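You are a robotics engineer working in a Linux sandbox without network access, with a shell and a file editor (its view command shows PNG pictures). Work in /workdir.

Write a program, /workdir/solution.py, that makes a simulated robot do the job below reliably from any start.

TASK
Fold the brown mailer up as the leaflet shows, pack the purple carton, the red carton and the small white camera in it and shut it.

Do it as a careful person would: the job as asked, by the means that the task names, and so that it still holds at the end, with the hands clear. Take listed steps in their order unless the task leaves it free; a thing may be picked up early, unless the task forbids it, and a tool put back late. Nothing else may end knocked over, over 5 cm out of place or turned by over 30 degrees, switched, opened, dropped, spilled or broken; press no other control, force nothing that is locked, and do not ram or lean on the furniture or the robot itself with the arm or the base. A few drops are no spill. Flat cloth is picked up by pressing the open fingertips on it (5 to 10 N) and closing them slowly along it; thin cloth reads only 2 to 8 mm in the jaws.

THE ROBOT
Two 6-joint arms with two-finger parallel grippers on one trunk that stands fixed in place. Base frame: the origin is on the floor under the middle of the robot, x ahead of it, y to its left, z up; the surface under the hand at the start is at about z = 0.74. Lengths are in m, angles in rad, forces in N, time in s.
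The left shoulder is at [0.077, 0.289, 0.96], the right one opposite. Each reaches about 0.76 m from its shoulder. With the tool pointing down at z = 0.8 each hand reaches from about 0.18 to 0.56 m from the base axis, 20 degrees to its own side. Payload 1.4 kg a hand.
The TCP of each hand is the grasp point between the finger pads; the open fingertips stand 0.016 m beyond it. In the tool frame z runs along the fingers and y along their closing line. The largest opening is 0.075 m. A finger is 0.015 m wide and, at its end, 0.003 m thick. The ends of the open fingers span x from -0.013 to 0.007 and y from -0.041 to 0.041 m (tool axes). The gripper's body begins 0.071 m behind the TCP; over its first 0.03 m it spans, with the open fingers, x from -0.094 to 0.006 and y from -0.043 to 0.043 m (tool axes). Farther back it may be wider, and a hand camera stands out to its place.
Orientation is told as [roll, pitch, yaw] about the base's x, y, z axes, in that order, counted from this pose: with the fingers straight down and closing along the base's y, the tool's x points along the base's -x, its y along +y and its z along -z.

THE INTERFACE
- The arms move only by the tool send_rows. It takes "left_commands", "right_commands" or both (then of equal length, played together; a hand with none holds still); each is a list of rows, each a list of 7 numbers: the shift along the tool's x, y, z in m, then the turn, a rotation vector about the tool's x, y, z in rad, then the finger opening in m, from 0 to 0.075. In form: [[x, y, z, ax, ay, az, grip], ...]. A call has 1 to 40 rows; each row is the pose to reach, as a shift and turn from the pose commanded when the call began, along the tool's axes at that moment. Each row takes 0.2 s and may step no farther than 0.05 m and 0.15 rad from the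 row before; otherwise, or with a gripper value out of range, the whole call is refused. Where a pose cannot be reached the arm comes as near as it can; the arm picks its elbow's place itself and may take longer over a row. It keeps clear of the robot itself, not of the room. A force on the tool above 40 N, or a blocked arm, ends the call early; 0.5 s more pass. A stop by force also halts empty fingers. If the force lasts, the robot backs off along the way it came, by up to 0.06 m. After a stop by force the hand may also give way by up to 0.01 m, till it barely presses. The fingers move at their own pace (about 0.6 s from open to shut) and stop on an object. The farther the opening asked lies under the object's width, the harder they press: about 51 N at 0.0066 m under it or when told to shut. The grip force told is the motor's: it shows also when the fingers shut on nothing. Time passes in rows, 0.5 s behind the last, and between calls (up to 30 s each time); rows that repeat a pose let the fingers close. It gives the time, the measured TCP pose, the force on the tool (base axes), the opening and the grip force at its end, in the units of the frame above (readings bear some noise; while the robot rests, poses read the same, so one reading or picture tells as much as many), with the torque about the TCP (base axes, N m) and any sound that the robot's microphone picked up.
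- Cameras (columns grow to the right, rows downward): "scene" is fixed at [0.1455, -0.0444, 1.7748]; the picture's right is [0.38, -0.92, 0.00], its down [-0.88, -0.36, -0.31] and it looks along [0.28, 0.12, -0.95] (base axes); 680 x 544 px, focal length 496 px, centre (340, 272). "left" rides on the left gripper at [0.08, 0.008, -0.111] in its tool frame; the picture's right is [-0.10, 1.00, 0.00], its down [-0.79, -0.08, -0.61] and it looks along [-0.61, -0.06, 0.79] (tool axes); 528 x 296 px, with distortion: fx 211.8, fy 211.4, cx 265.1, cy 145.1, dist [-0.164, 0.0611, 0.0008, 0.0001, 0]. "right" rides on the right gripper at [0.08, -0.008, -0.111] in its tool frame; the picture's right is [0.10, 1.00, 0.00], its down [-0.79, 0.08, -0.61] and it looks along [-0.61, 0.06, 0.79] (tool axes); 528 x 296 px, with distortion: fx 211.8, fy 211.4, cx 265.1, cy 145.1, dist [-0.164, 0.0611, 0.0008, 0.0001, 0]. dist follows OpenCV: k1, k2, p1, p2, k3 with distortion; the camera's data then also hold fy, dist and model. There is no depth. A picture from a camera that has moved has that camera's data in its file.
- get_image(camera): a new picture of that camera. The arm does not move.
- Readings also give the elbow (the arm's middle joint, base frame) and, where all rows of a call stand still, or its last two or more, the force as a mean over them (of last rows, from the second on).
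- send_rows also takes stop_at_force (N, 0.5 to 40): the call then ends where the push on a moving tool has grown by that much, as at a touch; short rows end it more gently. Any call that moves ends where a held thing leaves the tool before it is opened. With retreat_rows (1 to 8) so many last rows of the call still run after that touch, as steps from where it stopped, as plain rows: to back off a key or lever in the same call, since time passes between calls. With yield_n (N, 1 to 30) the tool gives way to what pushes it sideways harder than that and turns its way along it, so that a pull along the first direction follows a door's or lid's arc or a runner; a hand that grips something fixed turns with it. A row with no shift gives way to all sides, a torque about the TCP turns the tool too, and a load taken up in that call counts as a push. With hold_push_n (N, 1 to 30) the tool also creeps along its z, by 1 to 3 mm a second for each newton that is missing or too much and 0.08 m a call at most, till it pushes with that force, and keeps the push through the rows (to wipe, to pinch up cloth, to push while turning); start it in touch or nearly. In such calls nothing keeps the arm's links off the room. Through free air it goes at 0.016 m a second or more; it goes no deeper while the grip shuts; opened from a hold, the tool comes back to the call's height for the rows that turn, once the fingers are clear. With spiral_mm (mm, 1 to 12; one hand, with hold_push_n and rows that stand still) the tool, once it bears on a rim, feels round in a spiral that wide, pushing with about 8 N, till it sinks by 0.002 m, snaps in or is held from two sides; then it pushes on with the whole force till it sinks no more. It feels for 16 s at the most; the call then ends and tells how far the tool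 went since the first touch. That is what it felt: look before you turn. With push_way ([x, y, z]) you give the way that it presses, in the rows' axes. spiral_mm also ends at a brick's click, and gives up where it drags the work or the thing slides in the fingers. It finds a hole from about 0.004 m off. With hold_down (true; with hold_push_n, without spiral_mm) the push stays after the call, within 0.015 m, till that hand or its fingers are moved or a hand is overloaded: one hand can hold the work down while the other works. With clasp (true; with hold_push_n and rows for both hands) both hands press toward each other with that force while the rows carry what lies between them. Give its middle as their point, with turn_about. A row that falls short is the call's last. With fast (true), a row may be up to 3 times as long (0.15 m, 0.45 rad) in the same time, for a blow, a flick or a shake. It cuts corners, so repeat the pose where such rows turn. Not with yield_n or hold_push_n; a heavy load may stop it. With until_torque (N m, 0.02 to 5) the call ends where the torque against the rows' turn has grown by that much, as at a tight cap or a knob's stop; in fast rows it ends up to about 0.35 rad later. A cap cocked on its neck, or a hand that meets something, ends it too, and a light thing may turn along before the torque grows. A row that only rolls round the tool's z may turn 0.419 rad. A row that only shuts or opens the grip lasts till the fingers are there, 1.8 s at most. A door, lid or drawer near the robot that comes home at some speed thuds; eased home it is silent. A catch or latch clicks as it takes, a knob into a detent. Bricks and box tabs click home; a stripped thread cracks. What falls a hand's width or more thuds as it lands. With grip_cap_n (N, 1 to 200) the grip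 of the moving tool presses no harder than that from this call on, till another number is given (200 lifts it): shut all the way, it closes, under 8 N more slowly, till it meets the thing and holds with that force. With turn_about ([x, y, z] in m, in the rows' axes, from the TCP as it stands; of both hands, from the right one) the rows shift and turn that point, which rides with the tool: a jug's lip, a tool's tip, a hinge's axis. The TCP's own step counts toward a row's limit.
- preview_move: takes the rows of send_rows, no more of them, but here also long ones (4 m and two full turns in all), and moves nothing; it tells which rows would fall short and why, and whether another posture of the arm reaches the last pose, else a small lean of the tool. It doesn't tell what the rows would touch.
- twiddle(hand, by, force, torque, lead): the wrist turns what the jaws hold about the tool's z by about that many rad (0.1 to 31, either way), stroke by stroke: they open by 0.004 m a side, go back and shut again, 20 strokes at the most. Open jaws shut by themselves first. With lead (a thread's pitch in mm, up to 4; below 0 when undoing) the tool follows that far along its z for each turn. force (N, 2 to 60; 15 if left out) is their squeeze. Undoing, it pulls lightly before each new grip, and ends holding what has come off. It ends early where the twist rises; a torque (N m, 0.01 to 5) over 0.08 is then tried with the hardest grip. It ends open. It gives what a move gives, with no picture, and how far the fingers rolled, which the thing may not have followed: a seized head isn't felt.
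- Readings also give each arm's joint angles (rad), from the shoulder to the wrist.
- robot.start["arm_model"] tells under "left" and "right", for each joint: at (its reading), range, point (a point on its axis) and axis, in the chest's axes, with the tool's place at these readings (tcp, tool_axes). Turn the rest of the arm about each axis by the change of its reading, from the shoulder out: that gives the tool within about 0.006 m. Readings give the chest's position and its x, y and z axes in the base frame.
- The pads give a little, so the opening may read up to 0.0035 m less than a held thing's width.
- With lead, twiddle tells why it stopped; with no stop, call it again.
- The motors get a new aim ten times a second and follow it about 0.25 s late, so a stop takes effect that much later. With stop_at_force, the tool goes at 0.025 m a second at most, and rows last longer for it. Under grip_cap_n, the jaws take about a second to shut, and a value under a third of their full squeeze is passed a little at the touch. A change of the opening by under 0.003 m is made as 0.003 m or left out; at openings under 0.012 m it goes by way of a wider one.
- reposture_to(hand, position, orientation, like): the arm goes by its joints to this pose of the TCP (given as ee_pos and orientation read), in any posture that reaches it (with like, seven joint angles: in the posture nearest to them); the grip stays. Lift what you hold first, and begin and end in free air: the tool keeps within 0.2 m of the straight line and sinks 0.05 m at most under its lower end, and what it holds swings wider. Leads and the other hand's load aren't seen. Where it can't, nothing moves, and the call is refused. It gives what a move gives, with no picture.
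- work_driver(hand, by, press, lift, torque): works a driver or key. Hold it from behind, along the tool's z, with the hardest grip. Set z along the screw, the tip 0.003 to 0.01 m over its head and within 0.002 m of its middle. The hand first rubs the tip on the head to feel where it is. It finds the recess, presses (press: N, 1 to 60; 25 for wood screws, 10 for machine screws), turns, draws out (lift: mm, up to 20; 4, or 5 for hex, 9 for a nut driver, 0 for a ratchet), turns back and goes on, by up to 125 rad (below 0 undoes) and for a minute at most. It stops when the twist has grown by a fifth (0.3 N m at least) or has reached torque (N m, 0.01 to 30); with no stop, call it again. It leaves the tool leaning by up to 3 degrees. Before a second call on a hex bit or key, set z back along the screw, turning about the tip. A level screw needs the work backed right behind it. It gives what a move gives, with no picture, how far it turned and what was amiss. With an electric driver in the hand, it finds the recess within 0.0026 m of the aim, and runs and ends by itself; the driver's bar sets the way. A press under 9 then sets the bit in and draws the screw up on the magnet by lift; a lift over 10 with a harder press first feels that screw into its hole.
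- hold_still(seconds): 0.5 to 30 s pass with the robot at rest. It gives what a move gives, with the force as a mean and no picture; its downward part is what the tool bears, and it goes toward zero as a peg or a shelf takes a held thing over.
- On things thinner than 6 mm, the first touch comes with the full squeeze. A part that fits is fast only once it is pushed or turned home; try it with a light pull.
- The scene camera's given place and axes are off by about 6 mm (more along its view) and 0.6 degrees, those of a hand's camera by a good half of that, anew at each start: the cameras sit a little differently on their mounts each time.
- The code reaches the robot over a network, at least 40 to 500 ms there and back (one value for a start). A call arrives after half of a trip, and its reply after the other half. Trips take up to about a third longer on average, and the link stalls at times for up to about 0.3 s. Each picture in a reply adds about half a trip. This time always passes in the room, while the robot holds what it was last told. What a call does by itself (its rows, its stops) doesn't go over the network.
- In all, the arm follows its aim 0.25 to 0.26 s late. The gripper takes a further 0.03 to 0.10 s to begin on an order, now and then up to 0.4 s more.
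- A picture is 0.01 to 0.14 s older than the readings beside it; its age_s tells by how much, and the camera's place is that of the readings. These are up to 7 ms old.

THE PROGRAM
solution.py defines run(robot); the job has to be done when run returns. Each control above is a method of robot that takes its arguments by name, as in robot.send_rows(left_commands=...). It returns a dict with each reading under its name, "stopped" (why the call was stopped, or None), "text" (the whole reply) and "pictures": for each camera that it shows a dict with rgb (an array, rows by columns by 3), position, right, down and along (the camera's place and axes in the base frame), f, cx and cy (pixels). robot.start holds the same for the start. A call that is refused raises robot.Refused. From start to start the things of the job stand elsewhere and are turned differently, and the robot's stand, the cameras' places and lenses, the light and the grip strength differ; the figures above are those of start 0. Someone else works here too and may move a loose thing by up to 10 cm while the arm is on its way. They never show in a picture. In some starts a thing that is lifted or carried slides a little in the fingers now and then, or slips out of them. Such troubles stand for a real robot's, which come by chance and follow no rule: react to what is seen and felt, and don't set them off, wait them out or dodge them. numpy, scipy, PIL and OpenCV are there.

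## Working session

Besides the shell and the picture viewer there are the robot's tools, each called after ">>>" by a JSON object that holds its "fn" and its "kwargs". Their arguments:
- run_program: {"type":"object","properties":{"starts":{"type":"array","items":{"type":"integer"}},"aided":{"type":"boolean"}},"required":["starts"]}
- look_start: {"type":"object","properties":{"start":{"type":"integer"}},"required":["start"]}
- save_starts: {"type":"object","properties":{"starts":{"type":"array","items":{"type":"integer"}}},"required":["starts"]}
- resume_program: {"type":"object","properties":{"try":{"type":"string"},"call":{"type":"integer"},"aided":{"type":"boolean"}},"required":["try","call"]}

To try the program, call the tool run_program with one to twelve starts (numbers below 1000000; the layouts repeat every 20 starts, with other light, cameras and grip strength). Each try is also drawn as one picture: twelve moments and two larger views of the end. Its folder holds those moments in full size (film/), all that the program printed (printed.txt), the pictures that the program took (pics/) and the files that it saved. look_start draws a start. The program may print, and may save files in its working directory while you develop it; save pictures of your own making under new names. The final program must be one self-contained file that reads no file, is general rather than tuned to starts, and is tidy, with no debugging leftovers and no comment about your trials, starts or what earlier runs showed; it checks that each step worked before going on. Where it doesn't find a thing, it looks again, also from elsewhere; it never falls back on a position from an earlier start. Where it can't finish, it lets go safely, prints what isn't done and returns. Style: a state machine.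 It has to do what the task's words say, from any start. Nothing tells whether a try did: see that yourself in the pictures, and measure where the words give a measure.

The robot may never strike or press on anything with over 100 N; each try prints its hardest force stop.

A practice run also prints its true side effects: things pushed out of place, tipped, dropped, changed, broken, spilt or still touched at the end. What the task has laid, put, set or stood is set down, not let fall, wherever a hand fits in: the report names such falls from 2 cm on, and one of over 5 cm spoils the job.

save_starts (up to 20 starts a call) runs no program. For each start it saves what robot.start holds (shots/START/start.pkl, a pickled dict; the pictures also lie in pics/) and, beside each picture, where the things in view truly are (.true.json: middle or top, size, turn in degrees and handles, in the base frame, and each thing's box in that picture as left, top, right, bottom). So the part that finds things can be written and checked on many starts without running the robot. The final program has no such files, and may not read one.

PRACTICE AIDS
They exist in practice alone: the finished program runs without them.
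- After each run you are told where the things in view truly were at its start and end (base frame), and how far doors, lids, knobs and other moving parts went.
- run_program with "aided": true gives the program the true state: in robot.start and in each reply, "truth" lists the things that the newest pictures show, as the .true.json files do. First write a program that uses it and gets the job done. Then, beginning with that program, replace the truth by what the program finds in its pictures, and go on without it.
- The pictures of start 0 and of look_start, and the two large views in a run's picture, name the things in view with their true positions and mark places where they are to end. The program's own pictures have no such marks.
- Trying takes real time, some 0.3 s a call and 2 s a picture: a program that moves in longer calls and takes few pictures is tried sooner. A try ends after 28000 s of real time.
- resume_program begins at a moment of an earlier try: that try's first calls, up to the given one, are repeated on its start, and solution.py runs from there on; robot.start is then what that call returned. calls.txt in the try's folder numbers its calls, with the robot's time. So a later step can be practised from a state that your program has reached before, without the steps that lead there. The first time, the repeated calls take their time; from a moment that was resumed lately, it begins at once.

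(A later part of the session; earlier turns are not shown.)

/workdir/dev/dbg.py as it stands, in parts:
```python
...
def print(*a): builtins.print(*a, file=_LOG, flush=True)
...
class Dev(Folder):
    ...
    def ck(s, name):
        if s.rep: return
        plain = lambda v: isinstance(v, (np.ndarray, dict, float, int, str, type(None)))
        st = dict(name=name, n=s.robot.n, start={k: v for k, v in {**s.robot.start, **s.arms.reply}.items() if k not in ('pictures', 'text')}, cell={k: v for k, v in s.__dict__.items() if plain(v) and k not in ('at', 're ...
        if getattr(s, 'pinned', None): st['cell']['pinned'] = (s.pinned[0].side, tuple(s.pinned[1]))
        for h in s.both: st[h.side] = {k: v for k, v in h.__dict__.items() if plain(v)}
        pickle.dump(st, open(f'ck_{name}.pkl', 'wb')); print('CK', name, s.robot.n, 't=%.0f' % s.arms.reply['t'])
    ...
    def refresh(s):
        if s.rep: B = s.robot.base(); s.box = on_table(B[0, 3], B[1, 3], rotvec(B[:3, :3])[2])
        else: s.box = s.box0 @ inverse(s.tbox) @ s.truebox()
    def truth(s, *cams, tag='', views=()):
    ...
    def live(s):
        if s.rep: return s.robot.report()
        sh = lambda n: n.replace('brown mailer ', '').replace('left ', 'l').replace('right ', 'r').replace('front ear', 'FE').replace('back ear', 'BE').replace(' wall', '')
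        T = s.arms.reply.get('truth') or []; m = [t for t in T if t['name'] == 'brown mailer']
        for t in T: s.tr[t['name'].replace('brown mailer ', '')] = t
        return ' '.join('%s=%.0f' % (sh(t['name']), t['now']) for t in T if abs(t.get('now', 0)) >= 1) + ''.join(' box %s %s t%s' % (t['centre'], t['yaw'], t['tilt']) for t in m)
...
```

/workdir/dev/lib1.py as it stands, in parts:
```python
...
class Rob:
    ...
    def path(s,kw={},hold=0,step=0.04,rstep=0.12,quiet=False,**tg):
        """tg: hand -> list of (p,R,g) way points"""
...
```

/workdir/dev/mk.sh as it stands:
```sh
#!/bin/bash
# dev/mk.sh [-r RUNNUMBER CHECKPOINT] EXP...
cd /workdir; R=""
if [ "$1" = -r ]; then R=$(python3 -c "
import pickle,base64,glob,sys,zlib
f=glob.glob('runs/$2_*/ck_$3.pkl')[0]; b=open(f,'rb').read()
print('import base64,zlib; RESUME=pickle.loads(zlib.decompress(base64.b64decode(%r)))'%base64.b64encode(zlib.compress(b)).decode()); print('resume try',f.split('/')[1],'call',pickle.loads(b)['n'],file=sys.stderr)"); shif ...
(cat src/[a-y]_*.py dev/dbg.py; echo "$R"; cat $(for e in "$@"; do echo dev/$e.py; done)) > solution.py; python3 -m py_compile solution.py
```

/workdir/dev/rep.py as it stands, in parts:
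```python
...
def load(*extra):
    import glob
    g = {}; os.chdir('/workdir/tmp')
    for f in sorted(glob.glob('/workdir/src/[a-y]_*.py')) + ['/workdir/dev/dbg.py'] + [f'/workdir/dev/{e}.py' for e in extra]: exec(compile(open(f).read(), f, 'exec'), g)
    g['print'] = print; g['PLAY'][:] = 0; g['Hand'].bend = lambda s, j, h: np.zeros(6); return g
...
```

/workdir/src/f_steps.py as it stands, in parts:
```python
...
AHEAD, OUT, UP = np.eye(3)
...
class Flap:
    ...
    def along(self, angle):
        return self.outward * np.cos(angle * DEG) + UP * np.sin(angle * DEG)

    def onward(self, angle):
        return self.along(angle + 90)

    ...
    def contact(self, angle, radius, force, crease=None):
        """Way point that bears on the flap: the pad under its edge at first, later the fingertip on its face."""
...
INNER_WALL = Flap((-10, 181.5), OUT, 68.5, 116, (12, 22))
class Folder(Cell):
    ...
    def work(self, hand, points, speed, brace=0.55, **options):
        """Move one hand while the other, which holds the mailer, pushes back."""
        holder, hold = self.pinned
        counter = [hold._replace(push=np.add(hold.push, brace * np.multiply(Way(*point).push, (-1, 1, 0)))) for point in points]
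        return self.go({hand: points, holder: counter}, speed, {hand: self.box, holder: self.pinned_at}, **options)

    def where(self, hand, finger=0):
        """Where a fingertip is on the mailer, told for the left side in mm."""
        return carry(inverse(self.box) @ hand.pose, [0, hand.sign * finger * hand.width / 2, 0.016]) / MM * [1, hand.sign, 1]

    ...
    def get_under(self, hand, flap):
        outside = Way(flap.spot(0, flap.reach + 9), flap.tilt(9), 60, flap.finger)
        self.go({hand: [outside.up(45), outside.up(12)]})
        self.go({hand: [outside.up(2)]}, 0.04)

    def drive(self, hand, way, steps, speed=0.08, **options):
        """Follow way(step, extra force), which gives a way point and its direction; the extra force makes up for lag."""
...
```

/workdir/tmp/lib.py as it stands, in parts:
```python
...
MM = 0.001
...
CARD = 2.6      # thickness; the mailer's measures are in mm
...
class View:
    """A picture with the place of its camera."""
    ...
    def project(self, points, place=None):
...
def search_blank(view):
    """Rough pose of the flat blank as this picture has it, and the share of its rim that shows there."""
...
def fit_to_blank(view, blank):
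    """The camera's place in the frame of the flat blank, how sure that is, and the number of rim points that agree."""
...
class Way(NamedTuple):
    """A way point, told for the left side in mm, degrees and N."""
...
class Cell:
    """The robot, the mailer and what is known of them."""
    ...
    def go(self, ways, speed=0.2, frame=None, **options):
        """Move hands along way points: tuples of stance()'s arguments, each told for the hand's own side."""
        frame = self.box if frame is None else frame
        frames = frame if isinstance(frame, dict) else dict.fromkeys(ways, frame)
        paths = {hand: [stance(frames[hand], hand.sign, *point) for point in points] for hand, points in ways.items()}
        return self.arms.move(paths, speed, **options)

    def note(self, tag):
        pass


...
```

>>> {"fn": "resume_program", "kwargs": {"try": "046_start11", "call": 260, "aided": true}}

```text
start 11: the program ran to its end; ended at 343 s after 19 calls; force stops 0; side effects: mailer left front ear is still touched; mailer left back ear is still touched; mailer right inner is still touched; mailer left dust is still touched; picture: runs/047_start11/film.png
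truly, at the start (base frame, m): brown mailer middle [0.369, 0.002, 0.741], turned -92.0 degrees; purple carton middle [0.495, -0.225, 0.748], turned -86.0 degrees; brown mailer inside top [0.373, 0.002, 0.743], turned -92.0 degrees; red carton middle [0.634, -0.232, 0.748], turned -119.0 degrees; small white camera middle [0.483, 0.225, 0.754], turned -85.0 degrees; brown mailer right wall top middle [0.363, -0.176, 0.741], turned to 0.0 degrees (shut 90.0, open 0.0); brown mailer right inner wall middle [0.362, -0.214, 0.741], turned to 0.0 degrees (shut 90.0, open 0.0); brown mailer left front ear middle [0.277, 0.133, 0.741], turned to -0.0 degrees (shut 90.0, open 0.0); brown mailer right outer wall middle [0.364, -0.137, 0.741], turned to 0.0 degrees (shut 90.0, open 0.0); brown mailer left outer wall middle [0.373, 0.141, 0.741], turned to 0.0 degrees (shut 90.0, open 0.0); brown mailer left wall top middle [0.375, 0.18, 0.741], turned to 0.0 degrees (shut 90.0, open 0.0); brown mailer left inner wall middle [0.376, 0.218, 0.741], turned to 0.0 degrees (shut 90.0, open 0.0); brown mailer right front ear middle [0.269, -0.122, 0.741], turned to -0.0 degrees (shut 90.0, open 0.0); brown mailer right back ear middle [0.46, -0.129, 0.741], turned to 0.0 degrees (shut 90.0, open 0.0); brown mailer front wall middle [0.272, 0.005, 0.741], turned to 0.0 degrees (shut 90.0, open 0.0); travel bottle middle [0.495, -0.32, 0.782], turned -115.0 degrees
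truly, at the end (base frame, m): brown mailer middle [0.395, -0.002, 0.742], turned -89.0 degrees; purple carton middle [0.495, -0.225, 0.748], turned -86.0 degrees; red carton middle [0.634, -0.232, 0.748], turned -119.0 degrees; small white camera middle [0.486, 0.224, 0.754], turned -88.0 degrees; brown mailer right outer wall middle [0.397, -0.106, 0.777], turned to 89.3 degrees (shut 90.0, open 0.0); brown mailer right inner wall middle [0.397, -0.091, 0.783], turned to 106.4 degrees (shut 90.0, open 0.0); brown mailer left front ear middle [0.36, 0.096, 0.775], turned to 91.7 degrees (shut 90.0, open 0.0); brown mailer right wall top middle [0.397, -0.104, 0.815], turned to 58.3 degrees (shut 90.0, open 0.0); brown mailer right front ear middle [0.364, -0.103, 0.775], turned to 89.6 degrees (shut 90.0, open 0.0); brown mailer left back ear middle [0.426, 0.097, 0.775], turned to 91.9 degrees (shut 90.0, open 0.0); brown mailer left outer wall middle [0.392, 0.137, 0.742], turned to 0.3 degrees (shut 90.0, open 0.0); brown mailer left wall top middle [0.391, 0.175, 0.742], turned to -0.1 degrees (shut 90.0, open 0.0); brown mailer back wall middle [0.456, -0.001, 0.777], turned to 90.9 degrees (shut 90.0, open 0.0); brown mailer front wall middle [0.334, -0.004, 0.777], turned to 91.2 degrees (shut 90.0, open 0.0); brown mailer right lid wing middle [0.459, -0.12, 0.873], turned to -1.4 degrees (shut 90.0, open 0.0); brown mailer left inner wall middle [0.39, 0.212, 0.751], turned to 14.7 degrees (shut 90.0, open 0.0)
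truly, parts that move: brown mailer right wall top turns from 90 (shut) to 0 (open) degrees: 0 at the start, 0 to 68.9 on the way, 58.3 at the end; brown mailer right inner wall turns from 90 (shut) to 0 (open) degrees: 0 at the start, 0 to 138.4 on the way, 106.4 at the end; brown mailer left front ear turns from 90 (shut) to 0 (open) degrees: -0 at the start, -0 to 92.7 on the way, 91.7 at the end; brown mailer right outer wall turns from 90 (shut) to 0 (open) degrees: 0 at the start, -1.3 to 90.6 on the way, 89.3 at the end; brown mailer left outer wall turns from 90 (shut) to 0 (open) degrees: 0 at the start, 0 to 0.9 on the way, 0.3 at the end; brown mailer left wall top turns from 90 (shut) to 0 (open) degrees: 0 at the start, -0.1 to 0 on the way, -0.1 at the end; brown mailer left inner wall turns from 90 (shut) to 0 (open) degrees: 0 at the start, 0 to 14.7 on the way, 14.7 at the end; brown mailer right front ear turns from 90 (shut) to 0 (open) degrees: -0 at the start, -0 to 98.1 on the way, 89.6 at the end
```

```bash
cd /workdir && cut -c1-220 $(ls -d runs/* | tail -1)/out.txt
```

```text
    box [0.391, -0.003, 0.742] -90.0 0 rBE=90
open tip [-5.9 95.7 22.7] F [ 1.   2.  -2.9] w16.8 None [] [90.3, 52.3, 119.8, 91.3, 90.9]
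tilt tip [18.1 96.9 22.7] F [-1.9 -0.9  4.9] w16.8 None [] [90.3, 49.8, 122.2, 91.3, 90.9]
CK tilted 264 t=329
pinch tip [19.5 98.9 22.6] F [-2.  -0.5  6.4] w12.0 None [] [90.4, 53.8, 122.6, 91.3, 90.9]
down5 tip [ 19.2 100.3  20.8] F [-5.  -1.2 16.7] w9.3 None [] [90.4, 58.5, 120.9, 91.3, 90.9]
down10 tip [ 18.6 100.7  19.5] F [-7.4 -2.1 24.1] w9.0 None [] [90.3, 60.6, 119.1, 91.2, 90.9]
down16 tip [ 16.7 101.2  15.3] F [-6.7 -1.6 28.6] w9.0 None [] [90.3, 62.6, 117.1, 91.2, 90.9]
down22 tip [ 14.8 101.7  13. ] F [-5.8 -1.6 33.5] w9.3 None [] [90.2, 65.8, 114.1, 91.2, 90.9]
down28 tip [ 11.5 103.7   9.9] F [-6.8 -1.5 38. ] w9.3 None [] [90.1, 67.8, 112.1, 91.2, 90.9]
CK pulled 270 t=337
x    box [0.395, -0.002, 0.741] -89.0 0 
ease tip [ 21.2 100.   22.5] F [-4.3 -2.4  7.6] w9.3 None [] [90.0, 68.9, 111.1, 91.2, 90.9]
open14 tip [22.7 97.6 23.5] F [0.  0.7 0.2] w15.3 None [] [89.9, 63.8, 110.3, 91.2, 90.9]
open30 tip [24.6 96.1 25.5] F [ 0.   0.2 -0.5] w30.3 None [] [89.3, 58.3, 106.4, 91.2, 90.9]
y    box [0.395, -0.002, 0.742] -89.0 0 
```

```bash
cd /workdir && grep -il "thud\|click" runs/*/out.txt runs/*/printed.txt 2>/dev/null | head -3; grep -ih "thud\|click\|sound" runs/*/out.txt | cut -c1-200 | head -3
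cat > dev/e26.py <<'EOF'
def run(robot):
    c=Dev(robot); h,o=c.both; c.truth('left','right')
    def mv(v,z,f,tag,w=0,inw=0,a=42,u=24,lead=0,**k):
        Cell.go(c,{o:[((u,v,z),(a,lead,0),w or 9.6,0,(0,-inw,-f),w,(-62,0,55))]},.05,**k); c.live(); r=c.arms.reply
        print(tag,'tip',np.round(c.where(o),1),'F',o.force,'w%.1f'%(o.width*1000),r['stopped'],{k: v for k, v in r.items() if not (k.startswith(('left_', 'right_', 'chest', 'left joints', 'right joints')) or k in ('text', 't', 'truth', 'pictures', 'stopped', 'stops so far'))},[round(c.tr[k]['now'],1) for k in ('right outer wall','right wall top','right inner wall','front wall','back wall')])
    mv(103,26,0,'shift',20,rest=1)
    for z,f in ((22,5),(21,10),(20,16),(20,22),(20,27)): mv(103,z,f,'down%d'%f,20,rest=3)
    mv(103,20,27,'wait',20,rest=12)
    mv(101,20,25,'inward',20,inw=3,rest=5)
    c.note('x')
    mv(101,20,25,'pinch',0,grip_cap_n=5,rest=3)
    mv(101,20,25,'pinch',0,grip_cap_n=15,rest=3)
    c.note('x')
    mv(100,22,0,'ease',rest=1)
    mv(100,26,0,'open14',15,rest=2)
    mv(100,30,0,'open30',40,rest=2)
    mv(104,90,0,'up',70,a=30,u=0,rest=2)
    c.note('y')
EOF
dev/mk.sh -r 047 tilted e22 e26
```

```text
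resume try 047_start11 call 264
```

>>> {"fn": "resume_program", "kwargs": {"try": "047_start11", "call": 264, "aided": true}}

```text
start 11: the program ran to its end; ended at 354 s after 25 calls; force stops 0; side effects: mailer left front ear is still touched; mailer left back ear is still touched; mailer flap is still touched; picture: runs/048_start11/film.png
truly, at the start (base frame, m): brown mailer middle [0.369, 0.002, 0.741], turned -92.0 degrees; purple carton middle [0.495, -0.225, 0.748], turned -86.0 degrees; brown mailer inside top [0.373, 0.002, 0.743], turned -92.0 degrees; red carton middle [0.634, -0.232, 0.748], turned -119.0 degrees; small white camera middle [0.483, 0.225, 0.754], turned -85.0 degrees; brown mailer right wall top middle [0.363, -0.176, 0.741], turned to 0.0 degrees (shut 90.0, open 0.0); brown mailer right inner wall middle [0.362, -0.214, 0.741], turned to 0.0 degrees (shut 90.0, open 0.0); brown mailer left front ear middle [0.277, 0.133, 0.741], turned to -0.0 degrees (shut 90.0, open 0.0); brown mailer right outer wall middle [0.364, -0.137, 0.741], turned to 0.0 degrees (shut 90.0, open 0.0); brown mailer left outer wall middle [0.373, 0.141, 0.741], turned to 0.0 degrees (shut 90.0, open 0.0); brown mailer left wall top middle [0.375, 0.18, 0.741], turned to 0.0 degrees (shut 90.0, open 0.0); brown mailer left inner wall middle [0.376, 0.218, 0.741], turned to 0.0 degrees (shut 90.0, open 0.0); brown mailer right front ear middle [0.269, -0.122, 0.741], turned to -0.0 degrees (shut 90.0, open 0.0); brown mailer right back ear middle [0.46, -0.129, 0.741], turned to 0.0 degrees (shut 90.0, open 0.0); brown mailer front wall middle [0.272, 0.005, 0.741], turned to 0.0 degrees (shut 90.0, open 0.0); travel bottle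 middle [0.495, -0.32, 0.782], turned -115.0 degrees
truly, at the end (base frame, m): brown mailer middle [0.395, -0.003, 0.742], turned -89.0 degrees; purple carton middle [0.495, -0.225, 0.748], turned -86.0 degrees; brown mailer inside top [0.399, -0.003, 0.743], turned -89.0 degrees; red carton middle [0.634, -0.232, 0.748], turned -119.0 degrees; small white camera middle [0.486, 0.224, 0.754], turned -88.0 degrees; brown mailer left front ear middle [0.36, 0.096, 0.775], turned to 91.7 degrees (shut 90.0, open 0.0); brown mailer right inner wall middle [0.397, -0.115, 0.812], turned to 74.6 degrees (shut 90.0, open 0.0); brown mailer left back ear middle [0.426, 0.097, 0.775], turned to 91.9 degrees (shut 90.0, open 0.0); brown mailer left outer wall middle [0.392, 0.136, 0.742], turned to 0.3 degrees (shut 90.0, open 0.0); brown mailer right wall top middle [0.397, -0.15, 0.802], turned to 41.7 degrees (shut 90.0, open 0.0); brown mailer right front ear middle [0.363, -0.103, 0.776], turned to 89.2 degrees (shut 90.0, open 0.0); brown mailer right outer wall middle [0.397, -0.128, 0.77], turned to 51.6 degrees (shut 90.0, open 0.0); brown mailer right back ear middle [0.43, -0.102, 0.776], turned to 89.6 degrees (shut 90.0, open 0.0); brown mailer left wall top middle [0.392, 0.175, 0.742], turned to -0.1 degrees (shut 90.0, open 0.0); brown mailer right lid wing middle [0.459, -0.12, 0.874], turned to -1.4 degrees (shut 90.0, open 0.0); brown mailer front wall middle [0.334, -0.004, 0.777], turned to 91.3 degrees (shut 90.0, open 0.0)
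truly, parts that move: brown mailer right wall top turns from 90 (shut) to 0 (open) degrees: 0 at the start, 0 to 74.1 on the way, 41.7 at the end; brown mailer right inner wall turns from 90 (shut) to 0 (open) degrees: 0 at the start, 0 to 123.1 on the way, 74.6 at the end; brown mailer left front ear turns from 90 (shut) to 0 (open) degrees: -0 at the start, -0 to 91.7 on the way, 91.7 at the end; brown mailer right outer wall turns from 90 (shut) to 0 (open) degrees: 0 at the start, 0 to 90.4 on the way, 51.6 at the end; brown mailer left outer wall turns from 90 (shut) to 0 (open) degrees: 0 at the start, 0 to 0.3 on the way, 0.3 at the end; brown mailer left wall top turns from 90 (shut) to 0 (open) degrees: 0 at the start, -0.1 to 0 on the way, -0.1 at the end; brown mailer left inner wall turns from 90 (shut) to 0 (open) degrees: 0 at the start, 0 to 14.7 on the way, 14.7 at the end; brown mailer right front ear turns from 90 (shut) to 0 (open) degrees: -0 at the start, -0 to 90 on the way, 89.2 at the end
```

```bash
cd /workdir && cut -c1-220 $(ls -d runs/* | tail -1)/out.txt
```

```text
shift tip [20.9 96.2 24.8] F [ 0.3  1.8 -0.6] w19.8 None {} [90.2, 48.0, 121.7, 91.3, 90.9]
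down5 tip [20.2 96.3 22.6] F [-3.2 -0.1 10.1] w19.8 None {} [90.2, 48.6, 121.0, 91.3, 90.9]
down10 tip [19.9 96.1 22.1] F [-3.4  0.1 15. ] w19.8 None {} [90.1, 50.4, 119.3, 91.3, 90.9]
down16 tip [18.5 95.9 19.9] F [-4.   0.9 22.5] w19.8 None {} [89.8, 54.9, 115.1, 91.3, 90.9]
down22 tip [14.1 98.7 13.6] F [-4.3  0.5 25.7] w19.8 None {} [89.6, 59.2, 110.8, 91.3, 90.9]
down27 tip [11.9 99.  11.3] F [-2.6  1.3 28.3] w19.5 None {} [89.5, 64.1, 106.0, 91.2, 90.9]
wait tip [12.1 98.8 10.7] F [-1.   1.9 27.7] w19.5 None {} [89.3, 72.9, 97.2, 91.2, 90.9]
inward tip [14.1 95.  12.5] F [-3.5 -3.  27.1] w20.1 None {} [89.3, 74.1, 96.4, 91.2, 90.9]
x    box [0.394, -0.003, 0.741] -89.0 0 
pinch tip [13.8 99.  11.7] F [-3.2 -3.1 29. ] w18.0 None {} [89.4, 73.8, 98.6, 91.2, 90.9]
pinch tip [13.7 99.1 11.6] F [-3.1 -4.8 29.3] w17.4 None {} [89.5, 73.2, 99.7, 91.2, 90.9]
x    box [0.394, -0.003, 0.741] -89.0 0 
ease tip [20.6 98.3 22. ] F [-2.3 -2.8  2.2] w9.0 None {} [90.0, 69.2, 110.8, 91.2, 90.9]
open14 tip [23.2 95.8 26.4] F [ 0.8  0.  -1.4] w15.0 None {} [89.8, 65.2, 108.7, 91.2, 90.9]
open30 tip [24.5 94.2 31.7] F [-0.2  0.5 -1. ] w40.2 None {} [88.6, 54.8, 102.2, 91.2, 90.9]
up tip [ -1.6 102.8  89.3] F [-0.5  0.4 -1.8] w70.2 None {} [51.6, 41.7, 74.6, 91.3, 90.9]
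y    box [0.395, -0.003, 0.742] -89.0 0 
```

```bash
cd /workdir
cat > dev/e26.py <<'EOF'
def run(robot):
    c=Dev(robot); h,o=c.both; c.truth('left','right')
    def mv(v,z,f,tag,w=0,inw=0,a=42,u=24,lead=0,**k):
        Cell.go(c,{o:[((u,v,z),(a,lead,0),w or 9.6,0,(0,-inw,-f),w,(-62,0,55))]},.05,**k); c.live(); r=c.arms.reply
        print(tag,'%.0f'%r['t'],'tip',np.round(c.where(o),1),'F',o.force,'w%.1f'%(o.width*1000),r['stopped'],{k: v for k, v in r.items() if not (k.startswith(('left_', 'right_', 'chest', 'left joints', 'right joints')) or k in ('text', 't', 'truth', 'pictures', 'stopped', 'stops so far'))},[round(c.tr[k]['now'],1) for k in ('right outer wall','right wall top','right inner wall','front wall','back wall')])
    mv(100,25,0,'pinch',grip_cap_n=5,rest=1)
    mv(100,20,20,'down',rest=1)
    for i in range(9): mv(100,19,27,'wait',rest=9)
    c.ck('pulled'); c.note('x')
    mv(100,22,0,'ease',rest=1)
    mv(100,26,0,'open14',15,rest=2)
    mv(100,30,0,'open30',40,rest=2)
    mv(104,90,0,'up',70,a=30,u=0,rest=2)
    c.note('y'); c.ck('free')
EOF
dev/mk.sh -r 047 tilted e22 e26
```

```text
resume try 047_start11 call 264
```

>>> {"fn": "resume_program", "kwargs": {"try": "047_start11", "call": 264, "aided": true}}

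```text
start 11: the program ran to its end; ended at 364 s after 23 calls; force stops 0; side effects: mailer left front ear is still touched; mailer left back ear is still touched; mailer flap is still touched; mailer left dust is still touched; picture: runs/049_start11/film.png
truly, at the start (base frame, m): brown mailer middle [0.369, 0.002, 0.741], turned -92.0 degrees; purple carton middle [0.495, -0.225, 0.748], turned -86.0 degrees; brown mailer inside top [0.373, 0.002, 0.743], turned -92.0 degrees; red carton middle [0.634, -0.232, 0.748], turned -119.0 degrees; small white camera middle [0.483, 0.225, 0.754], turned -85.0 degrees; brown mailer right wall top middle [0.363, -0.176, 0.741], turned to 0.0 degrees (shut 90.0, open 0.0); brown mailer right inner wall middle [0.362, -0.214, 0.741], turned to 0.0 degrees (shut 90.0, open 0.0); brown mailer left front ear middle [0.277, 0.133, 0.741], turned to -0.0 degrees (shut 90.0, open 0.0); brown mailer right outer wall middle [0.364, -0.137, 0.741], turned to 0.0 degrees (shut 90.0, open 0.0); brown mailer left outer wall middle [0.373, 0.141, 0.741], turned to 0.0 degrees (shut 90.0, open 0.0); brown mailer left wall top middle [0.375, 0.18, 0.741], turned to 0.0 degrees (shut 90.0, open 0.0); brown mailer left inner wall middle [0.376, 0.218, 0.741], turned to 0.0 degrees (shut 90.0, open 0.0); brown mailer right front ear middle [0.269, -0.122, 0.741], turned to -0.0 degrees (shut 90.0, open 0.0); brown mailer right back ear middle [0.46, -0.129, 0.741], turned to 0.0 degrees (shut 90.0, open 0.0); brown mailer front wall middle [0.272, 0.005, 0.741], turned to 0.0 degrees (shut 90.0, open 0.0); travel bottle middle [0.495, -0.32, 0.782], turned -115.0 degrees
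truly, at the end (base frame, m): brown mailer middle [0.395, -0.003, 0.742], turned -89.0 degrees; purple carton middle [0.495, -0.225, 0.748], turned -86.0 degrees; brown mailer inside top [0.399, -0.003, 0.744], turned -89.0 degrees; red carton middle [0.634, -0.232, 0.748], turned -119.0 degrees; small white camera middle [0.486, 0.224, 0.754], turned -88.0 degrees; brown mailer left front ear middle [0.36, 0.096, 0.775], turned to 91.9 degrees (shut 90.0, open 0.0); brown mailer right inner wall middle [0.397, -0.115, 0.812], turned to 75.5 degrees (shut 90.0, open 0.0); brown mailer left back ear middle [0.426, 0.097, 0.775], turned to 92.1 degrees (shut 90.0, open 0.0); brown mailer left outer wall middle [0.392, 0.136, 0.742], turned to 0.3 degrees (shut 90.0, open 0.0); brown mailer right wall top middle [0.398, -0.15, 0.802], turned to 40.7 degrees (shut 90.0, open 0.0); brown mailer right front ear middle [0.364, -0.103, 0.776], turned to 89.3 degrees (shut 90.0, open 0.0); brown mailer right outer wall middle [0.397, -0.128, 0.771], turned to 51.6 degrees (shut 90.0, open 0.0); brown mailer right back ear middle [0.43, -0.102, 0.776], turned to 89.6 degrees (shut 90.0, open 0.0); brown mailer left wall top middle [0.392, 0.175, 0.742], turned to -0.1 degrees (shut 90.0, open 0.0); brown mailer right lid wing middle [0.459, -0.119, 0.874], turned to -1.4 degrees (shut 90.0, open 0.0); brown mailer front wall middle [0.334, -0.004, 0.777], turned to 91.3 degrees (shut 90.0, open 0.0)
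truly, parts that move: brown mailer right wall top turns from 90 (shut) to 0 (open) degrees: 0 at the start, 0 to 70.2 on the way, 40.7 at the end; brown mailer right inner wall turns from 90 (shut) to 0 (open) degrees: 0 at the start, 0 to 123.4 on the way, 75.5 at the end; brown mailer left front ear turns from 90 (shut) to 0 (open) degrees: -0 at the start, -0 to 91.9 on the way, 91.9 at the end; brown mailer right outer wall turns from 90 (shut) to 0 (open) degrees: 0 at the start, 0 to 90.4 on the way, 51.6 at the end; brown mailer left outer wall turns from 90 (shut) to 0 (open) degrees: 0 at the start, 0 to 0.3 on the way, 0.3 at the end; brown mailer left wall top turns from 90 (shut) to 0 (open) degrees: 0 at the start, -0.1 to 0 on the way, -0.1 at the end; brown mailer left inner wall turns from 90 (shut) to 0 (open) degrees: 0 at the start, 0 to 14.7 on the way, 14.7 at the end; brown mailer right front ear turns from 90 (shut) to 0 (open) degrees: -0 at the start, -0 to 90.1 on the way, 89.3 at the end
```

```bash
cd /workdir && cut -c1-220 $(ls -d runs/* | tail -1)/out.txt
```

```text
pinch 330 tip [19.5 98.  24.1] F [ 0.9  0.9 -0.5] w12.3 None {} [90.4, 52.4, 123.4, 91.3, 90.9]
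down 332 tip [ 14.  101.2  16.2] F [-2.9 -0.7 26.5] w9.3 None {} [90.4, 58.3, 121.0, 91.3, 90.9]
wait 335 tip [ 11.1 103.3  11. ] F [-1.4 -0.1 31.6] w9.0 None {} [90.2, 63.4, 116.4, 91.2, 90.9]
wait 338 tip [ 10.4 103.5  10.5] F [-2.4  1.4 32.3] w9.0 None {} [90.1, 67.3, 112.6, 91.2, 90.9]
wait 340 tip [ 10.8 103.3  10.7] F [-2.8  0.9 31.3] w9.3 None {} [90.0, 68.6, 111.4, 91.2, 90.9]
wait 343 tip [ 11.3 103.3  11. ] F [-3.1  0.3 31.5] w9.3 None {} [90.0, 69.2, 110.8, 91.2, 90.9]
wait 345 tip [ 11.3 103.3  11. ] F [-1.8 -0.5 32.2] w9.3 None {} [90.0, 69.5, 110.5, 91.2, 90.9]
wait 348 tip [ 11.3 103.3  11. ] F [-2.5  0.  32.3] w9.3 None {} [90.0, 69.8, 110.3, 91.2, 90.9]
wait 351 tip [ 10.8 103.7  10.6] F [-2.2 -0.5 32.2] w9.3 None {} [90.0, 69.9, 110.1, 91.2, 90.9]
wait 353 tip [ 10.8 103.7  10.6] F [-1.8 -0.4 33. ] w9.3 None {} [90.0, 70.1, 110.0, 91.2, 90.9]
wait 356 tip [ 10.8 103.7  10.6] F [-1.4 -0.2 33.4] w9.3 None {} [90.0, 70.2, 109.9, 91.2, 90.9]
CK pulled 277 t=356
x    box [0.394, -0.002, 0.741] -89.0 0 
ease 359 tip [ 20.4 100.7  22.8] F [-1.6 -0.6  2.2] w9.3 None {} [90.0, 69.4, 110.6, 91.2, 90.9]
open14 360 tip [22.3 97.8 25.7] F [-0.5  1.2 -0.1] w15.3 None {} [89.9, 64.7, 109.4, 91.2, 90.9]
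open30 361 tip [23.9 95.1 30.8] F [-0.1  0.2  0.7] w40.2 None {} [88.6, 53.4, 103.9, 91.2, 90.9]
up 363 tip [ -1.  102.3  90.7] F [-1.7  0.3 -1. ] w70.5 None {} [51.6, 40.7, 75.5, 91.3, 91.0]
y    box [0.395, -0.003, 0.742] -89.0 0 
CK free 287 t=363
```

```bash
cd /workdir
ls runs/049*/pics | tail -12; ls runs/032*/pics | head -30; python3 dev/mont.py 049 1.5 2 - left:-1, right:-1, scene:-1,
```

```text
321_scene.json
321_scene.png
322_left.json
322_left.png
323_right.json
323_right.png
328_scene.json
328_scene.png
329_left.json
329_left.png
330_right.json
330_right.png
000_left.json
000_left.png
000_right.json
000_right.png
000_scene.json
000_scene.png
004_left.json
004_left.png
005_right.json
005_right.png
007_left.json
007_left.png
008_right.json
008_right.png
011_left.json
011_left.png
012_right.json
012_right.png
014_left.json
014_left.png
015_right.json
015_right.png
018_left.json
018_left.png
019_right.json
019_right.png
021_left.json
021_left.png
022_right.json
022_right.png
```

View /workdir/tmp/a.png

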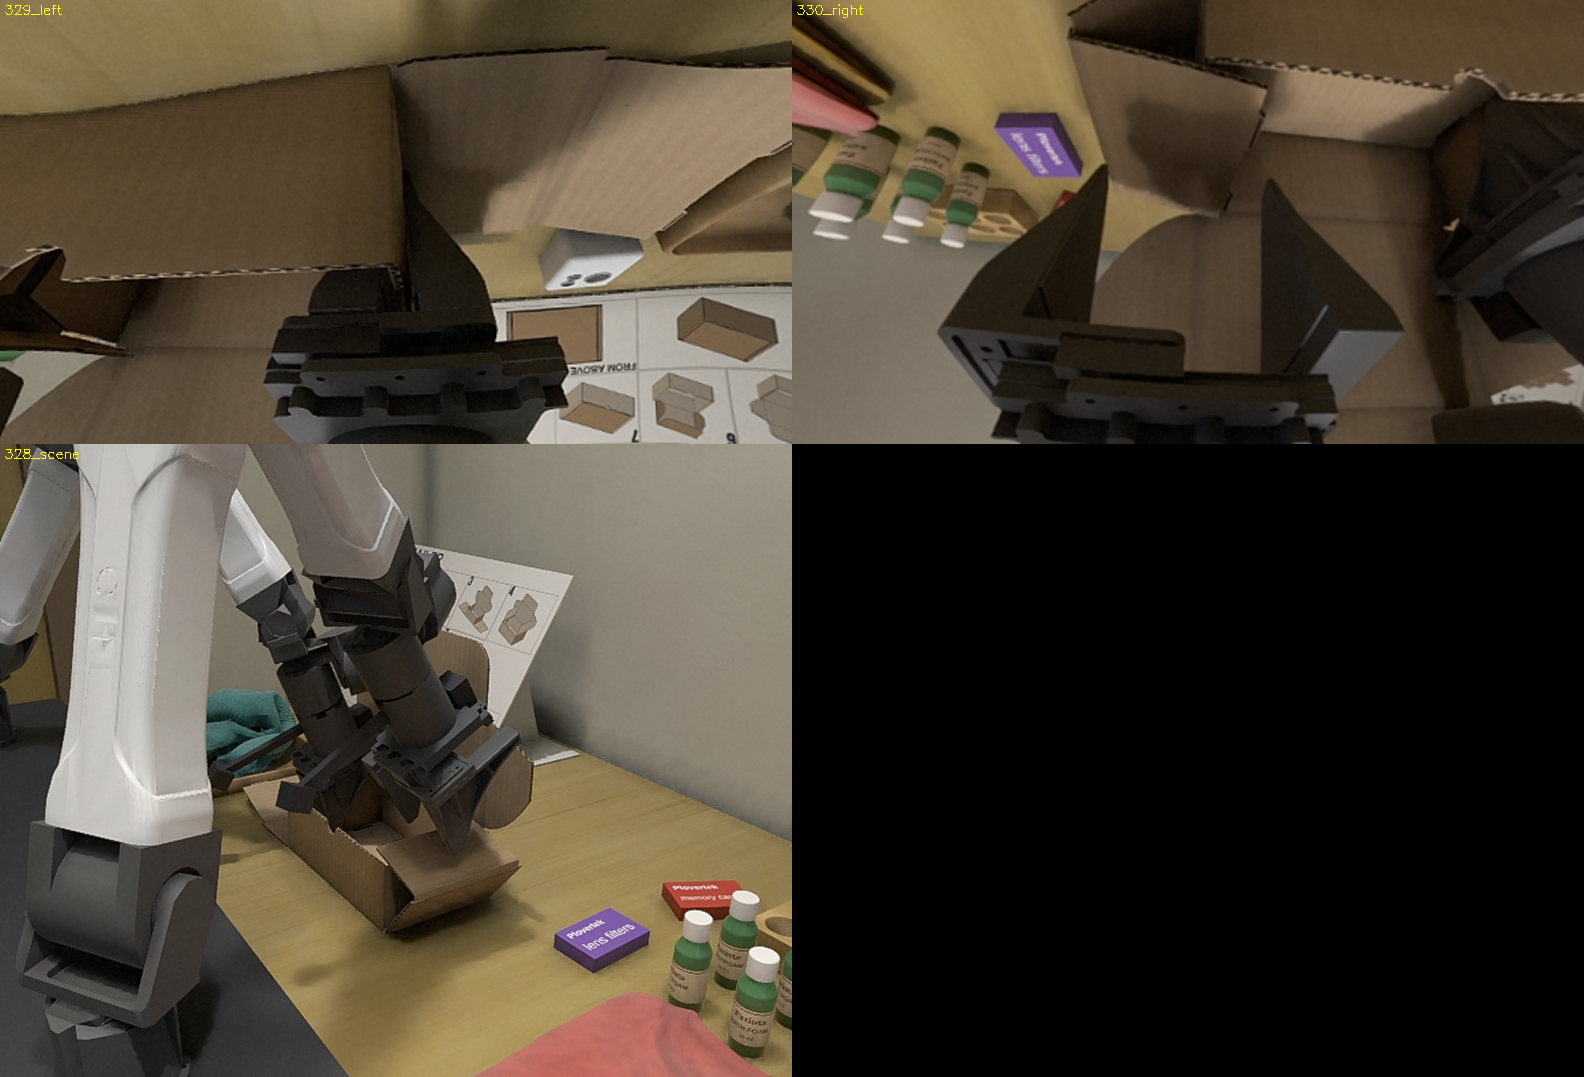

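```bash
cd /workdir && cat src/[a-y]_*.py > tmp/lib.py; python3 - <<'EOF'
import pickle,sys,json,glob; sys.path.insert(0,'tmp')
from lib import *
ck=pickle.load(open('runs/032_start11/ck_start.pkl','rb')); box=ck['cell']['box']
out=[]
for n in ('011_left','012_right','014_left','015_right','021_left','022_right'):
    j=json.load(open(f'runs/032_start11/pics/{n}.json')); j=j.get('camera',j) if isinstance(j.get('camera'),dict) else j
    j['rgb']=cv2.imread(f'runs/032_start11/pics/{n}.png')[...,::-1]
    v=View(j); v.free[200:,100:430]=False
    guess=search_blank(v)[0]; place,_,cnt=fit_to_blank(v,guess); s=1 if 'left' in n else -1
    us=np.arange(-75,75,.25); vs=np.arange(80,115,.25)
    G=np.stack([*np.meshgrid(us,s*vs,indexing='xy'),np.full((len(vs),len(us)),2.6)],-1)*MM
    px=v.project(G,place).astype(np.float32); im=cv2.remap(j['rgb'].copy(),px[...,0],px[...,1],cv2.INTER_CUBIC)
    g=im.mean(2); lo,hi=np.percentile(g,[.3,99.7]); g=np.clip((g-lo)/(hi-lo)*255,0,255).astype(np.uint8); g=cv2.cvtColor(g,cv2.COLOR_GRAY2BGR)
    for vv in (96.5,103.5): y=int((vv-80)*4); g[y,::8]=(0,0,255)
    cv2.putText(g,f'{n} {cnt}',(4,14),0,.45,(0,255,255),1); out.append(g)
cv2.imwrite('tmp/a.png',np.vstack([np.hstack(out[i:i+2]) for i in (0,2,4)]))
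EOF
```

```text
(no output)
```

View /workdir/tmp/a.png

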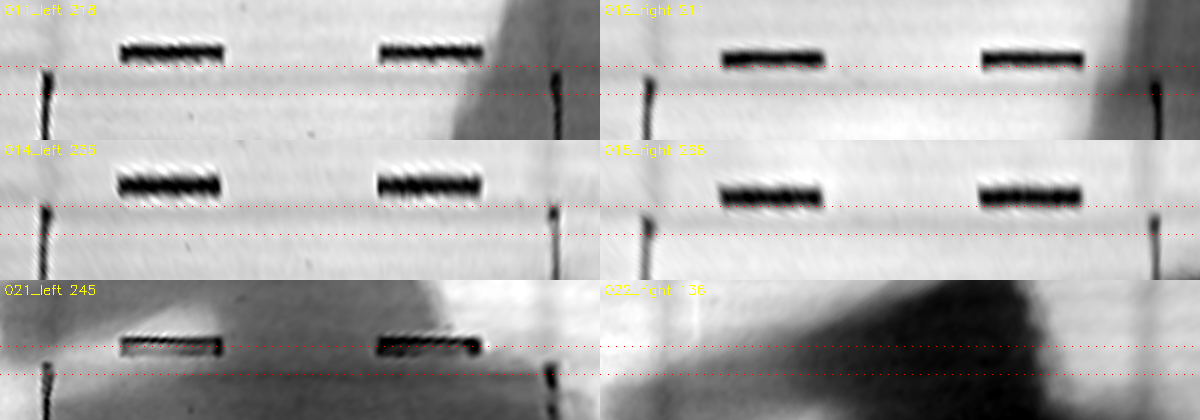

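```bash
cd /workdir
cat > dev/e26.py <<'EOF'
def run(robot):
    c=Dev(robot); h,o=c.both; c.truth('left','right')
    def mv(v,z,f,tag,w=0,inw=0,a=42,u=24,lead=0,**k):
        Cell.go(c,{o:[((u,v,z),(a,lead,0),w or 9.6,0,(0,-inw,-f),w,(-62,0,55))]},.05,**k); c.live(); r=c.arms.reply
        print(tag,'%.0f'%r['t'],'tip',np.round(c.where(o),1),'F',o.force,'w%.1f'%(o.width*1000),r['right_finger_force'],r['stopped'],{k: v for k, v in r.items() if not (k.startswith(('left_', 'right_', 'chest', 'left joints', 'right joints')) or k in ('text', 't', 'truth', 'pictures', 'stopped', 'stops so far'))},[round(c.tr[k]['now'],1) for k in ('right outer wall','right wall top','right inner wall')])
    for w in (10.5,13.6):
        mv(100,25,0,'pinch',w,grip_cap_n=200,rest=2)
        mv(100,20,20,'down',w,rest=1)
        for i in range(4): mv(100,19,29,'wait',w,rest=9)
        mv(100,24,0,'ease',w,rest=1)
    mv(100,30,0,'open30',30,rest=2)
    c.note('y')
EOF
dev/mk.sh -r 047 tilted e22 e26
```

```text
resume try 047_start11 call 264
```

>>> {"fn": "resume_program", "kwargs": {"try": "047_start11", "call": 264, "aided": true}}

```text
start 11: the program ran to its end; ended at 364 s after 20 calls; force stops 0; side effects: mailer left front ear is still touched; mailer left back ear is still touched; mailer right inner is still touched; mailer flap is still touched; picture: runs/050_start11/film.png
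truly, at the start (base frame, m): brown mailer middle [0.369, 0.002, 0.741], turned -92.0 degrees; purple carton middle [0.495, -0.225, 0.748], turned -86.0 degrees; brown mailer inside top [0.373, 0.002, 0.743], turned -92.0 degrees; red carton middle [0.634, -0.232, 0.748], turned -119.0 degrees; small white camera middle [0.483, 0.225, 0.754], turned -85.0 degrees; brown mailer right wall top middle [0.363, -0.176, 0.741], turned to 0.0 degrees (shut 90.0, open 0.0); brown mailer right inner wall middle [0.362, -0.214, 0.741], turned to 0.0 degrees (shut 90.0, open 0.0); brown mailer left front ear middle [0.277, 0.133, 0.741], turned to -0.0 degrees (shut 90.0, open 0.0); brown mailer right outer wall middle [0.364, -0.137, 0.741], turned to 0.0 degrees (shut 90.0, open 0.0); brown mailer left outer wall middle [0.373, 0.141, 0.741], turned to 0.0 degrees (shut 90.0, open 0.0); brown mailer left wall top middle [0.375, 0.18, 0.741], turned to 0.0 degrees (shut 90.0, open 0.0); brown mailer left inner wall middle [0.376, 0.218, 0.741], turned to 0.0 degrees (shut 90.0, open 0.0); brown mailer right front ear middle [0.269, -0.122, 0.741], turned to -0.0 degrees (shut 90.0, open 0.0); brown mailer right back ear middle [0.46, -0.129, 0.741], turned to 0.0 degrees (shut 90.0, open 0.0); brown mailer front wall middle [0.272, 0.005, 0.741], turned to 0.0 degrees (shut 90.0, open 0.0); travel bottle middle [0.495, -0.32, 0.782], turned -115.0 degrees
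truly, at the end (base frame, m): brown mailer middle [0.395, -0.003, 0.742], turned -89.0 degrees; purple carton middle [0.495, -0.225, 0.748], turned -86.0 degrees; red carton middle [0.634, -0.232, 0.748], turned -119.0 degrees; small white camera middle [0.486, 0.224, 0.754], turned -88.0 degrees; brown mailer right outer wall middle [0.397, -0.106, 0.778], turned to 89.4 degrees (shut 90.0, open 0.0); brown mailer right inner wall middle [0.397, -0.091, 0.783], turned to 105.2 degrees (shut 90.0, open 0.0); brown mailer left front ear middle [0.36, 0.096, 0.775], turned to 91.9 degrees (shut 90.0, open 0.0); brown mailer right wall top middle [0.397, -0.103, 0.815], turned to 58.8 degrees (shut 90.0, open 0.0); brown mailer right front ear middle [0.364, -0.103, 0.776], turned to 89.6 degrees (shut 90.0, open 0.0); brown mailer left back ear middle [0.426, 0.097, 0.775], turned to 92.1 degrees (shut 90.0, open 0.0); brown mailer left outer wall middle [0.392, 0.136, 0.742], turned to 0.3 degrees (shut 90.0, open 0.0); brown mailer left wall top middle [0.391, 0.175, 0.742], turned to -0.1 degrees (shut 90.0, open 0.0); brown mailer right lid wing middle [0.459, -0.119, 0.874], turned to -1.4 degrees (shut 90.0, open 0.0); brown mailer back wall middle [0.456, -0.001, 0.778], turned to 90.9 degrees (shut 90.0, open 0.0); brown mailer front wall middle [0.334, -0.004, 0.777], turned to 91.2 degrees (shut 90.0, open 0.0); brown mailer left inner wall middle [0.391, 0.212, 0.75], turned to 14.7 degrees (shut 90.0, open 0.0)
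truly, parts that move: brown mailer right wall top turns from 90 (shut) to 0 (open) degrees: 0 at the start, 0 to 71.3 on the way, 58.8 at the end; brown mailer right inner wall turns from 90 (shut) to 0 (open) degrees: 0 at the start, 0 to 123.1 on the way, 105.2 at the end; brown mailer left front ear turns from 90 (shut) to 0 (open) degrees: -0 at the start, -0 to 91.9 on the way, 91.9 at the end; brown mailer right outer wall turns from 90 (shut) to 0 (open) degrees: 0 at the start, 0 to 90.4 on the way, 89.4 at the end; brown mailer left outer wall turns from 90 (shut) to 0 (open) degrees: 0 at the start, 0 to 0.3 on the way, 0.3 at the end; brown mailer left wall top turns from 90 (shut) to 0 (open) degrees: 0 at the start, -0.1 to 0 on the way, -0.1 at the end; brown mailer left inner wall turns from 90 (shut) to 0 (open) degrees: 0 at the start, 0 to 14.7 on the way, 14.7 at the end; brown mailer right front ear turns from 90 (shut) to 0 (open) degrees: -0 at the start, -0 to 90 on the way, 89.6 at the end
```

```bash
cd /workdir && cut -c1-220 $(ls -d runs/* | tail -1)/out.txt
```

```text
pinch 331 tip [20.  98.6 24.2] F [ 0.2 -0.2 -0.5] w9.0 14.8 None {} [90.4, 56.1, 122.9]
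down 332 tip [ 15.8 101.8  16.5] F [-2.6 -0.8 25.9] w11.1 0.9 None {} [90.2, 66.7, 112.6]
wait 335 tip [ 10.7 103.   10.2] F [-3.  -0.9 33.1] w11.1 1.6 None {} [89.9, 70.5, 108.7]
wait 338 tip [ 10.7 103.   10.2] F [-2.5 -1.1 33.8] w11.4 1.9 None {} [89.9, 71.1, 108.0]
wait 341 tip [ 10.7 103.   10.2] F [-2.5 -1.6 34.2] w11.4 1.9 None {} [89.9, 71.2, 107.9]
wait 343 tip [ 10.7 103.   10.2] F [-3.6 -1.6 34. ] w11.4 2.2 None {} [89.9, 71.3, 107.8]
ease 346 tip [20.3 99.2 22.9] F [-0.3 -0.5 -1.8] w10.8 0.7 None {} [89.9, 68.9, 109.7]
pinch 347 tip [22.1 97.8 24.3] F [-0.7  0.8 -0.8] w14.1 0.4 None {} [89.9, 66.7, 109.2]
down 349 tip [15.9 98.3 16.6] F [-1.6 -1.7 24.4] w14.1 0.6 None {} [89.7, 70.2, 105.6]
wait 352 tip [ 11.7 101.6  10. ] F [-0.8  0.5 31.5] w14.1 0.0 None {} [89.7, 70.2, 105.6]
wait 354 tip [ 12.1 101.4  10.2] F [-1.1  0.  31.8] w14.1 0.7 None {} [89.7, 70.2, 105.6]
wait 357 tip [ 12.1 101.4  10.2] F [-1.4  0.2 32.7] w14.1 1.0 None {} [89.7, 70.2, 105.6]
wait 360 tip [ 12.1 101.4  10.2] F [-1.7  0.2 31. ] w14.1 0.4 None {} [89.7, 70.2, 105.6]
ease 362 tip [22.4 98.4 23.4] F [-0.8  0.5 -0.2] w14.1 0.2 None {} [89.7, 69.5, 106.0]
open30 363 tip [23.3 96.3 30.4] F [ 0.7  0.8 -0.8] w30.0 0.4 None {} [89.5, 58.9, 105.2]
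y    box [0.395, -0.003, 0.742] -89.0 0 
```

```bash
cd /workdir
cat > dev/e27.py <<'EOF'
def roll2(self, hand):
    flap, radius = INNER_WALL, 54
    u = flap.crease[0]
    def crease(outer, roll):
        return np.array([u, 103.5, CARD / 2]) + 71 * flap.along(outer) + 7 * flap.along(outer + roll / 3)
    def lift(angle, extra):
        outer = np.interp(angle, (10, 25, 50, 105), (0, 6, 16, 60))
        return flap.contact(angle, 60, 0.5 + angle / 100 + extra, crease(outer, angle - outer)), flap.onward(angle)
    def upright(angle, extra=0.0):
        outer, opening, inward, down = (np.interp(angle, (43, 62, 96, 123), row) for row in (
            (26, 40, 67, 87), (0, 0, 10, 25), (0.5, 1.0, 1.2, 1.2), (-0.5, -0.3, 0.2, 0.8)))
        tip = flap.contact(angle, np.interp(angle, (80, 123), (54, 40)), 0, crease(outer, angle - outer)).tip + 3 * OUT - 2 * UP
        return Way(tip, (22, 33, 0), opening, -1, -inward * OUT - down * UP + extra * flap.onward(angle)), flap.onward(angle)
    self.get_under(hand, flap)
    self.drive(hand, lift, np.linspace(12, 105, 8))
    self.work(hand, [lift(angle, -1)[0] for angle in (80, 55)] + [((u, 245, z), (22, 15, 0), 45, 1) for z in (80, 112)], 0.14, grip_cap_n=200)
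    self.work(hand, [((u, 243, 112), (22, 22, 0), opening) for opening in (20, 0)] + [((u, 240, 72), (22, 30, 0), 0)], 0.14)
    self.drive(hand, upright, (45, 62, 80, 96, 110, 123))
    self.ck('upright')
def die(c, o):
    u=-10
    def mv(v,z,lead,w,inw,down,a=22,uu=u,bear=(0,0,0),grip=None,speed=.06,**k):
        c.work(o,[Way((uu,v,z),(a,lead,0),w,-1,(0,-inw,-down),grip,bear)],speed,**k); c.live(); r=c.arms.reply
        print((v,z),'tip',np.round(c.where(o,-1),1),'F',o.force*[1,o.sign,1],'w%.1f'%(o.width*1000),r['stopped'] or '',[round(c.tr[o.side+k]['now'],1) for k in (' outer wall',' wall top',' inner wall')])
    for row in ((85,100,28,32,2.5,2.5),(87,90,22,36,2.5,5),(86,80,17,36,2,7),(85,72,14,32,1.5,8),(85,64,10,26,1,8),(85,54,5,22,0,7),(85,40,2,21,0,5),(85,24,0,21,0,4)): mv(*row)
    c.ck('die')
    for w in (17,14,11,8): mv(105-w,22,0,w,0,4,rest=1)
    c.ck('shut'); c.note('shut')
    mv(90,22,0,16,0,0,rest=2); mv(82,22,0,34,0,0,rest=2)
def run(robot):
    c=Dev(robot); h,o=c.both; c.truth('left','right'); c.refresh()
    if c.at=='clamp':
        c.go({o:[((-10,160,120),(24,7,0),60,1),((-10,250,80),(15,7,0),60,1)]}); roll2(c,o); c.truth('left','right')
    die(c,o)
EOF
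dev/mk.sh -r 046 clamp e22 e27
```

```text
resume try 046_start11 call 224
```

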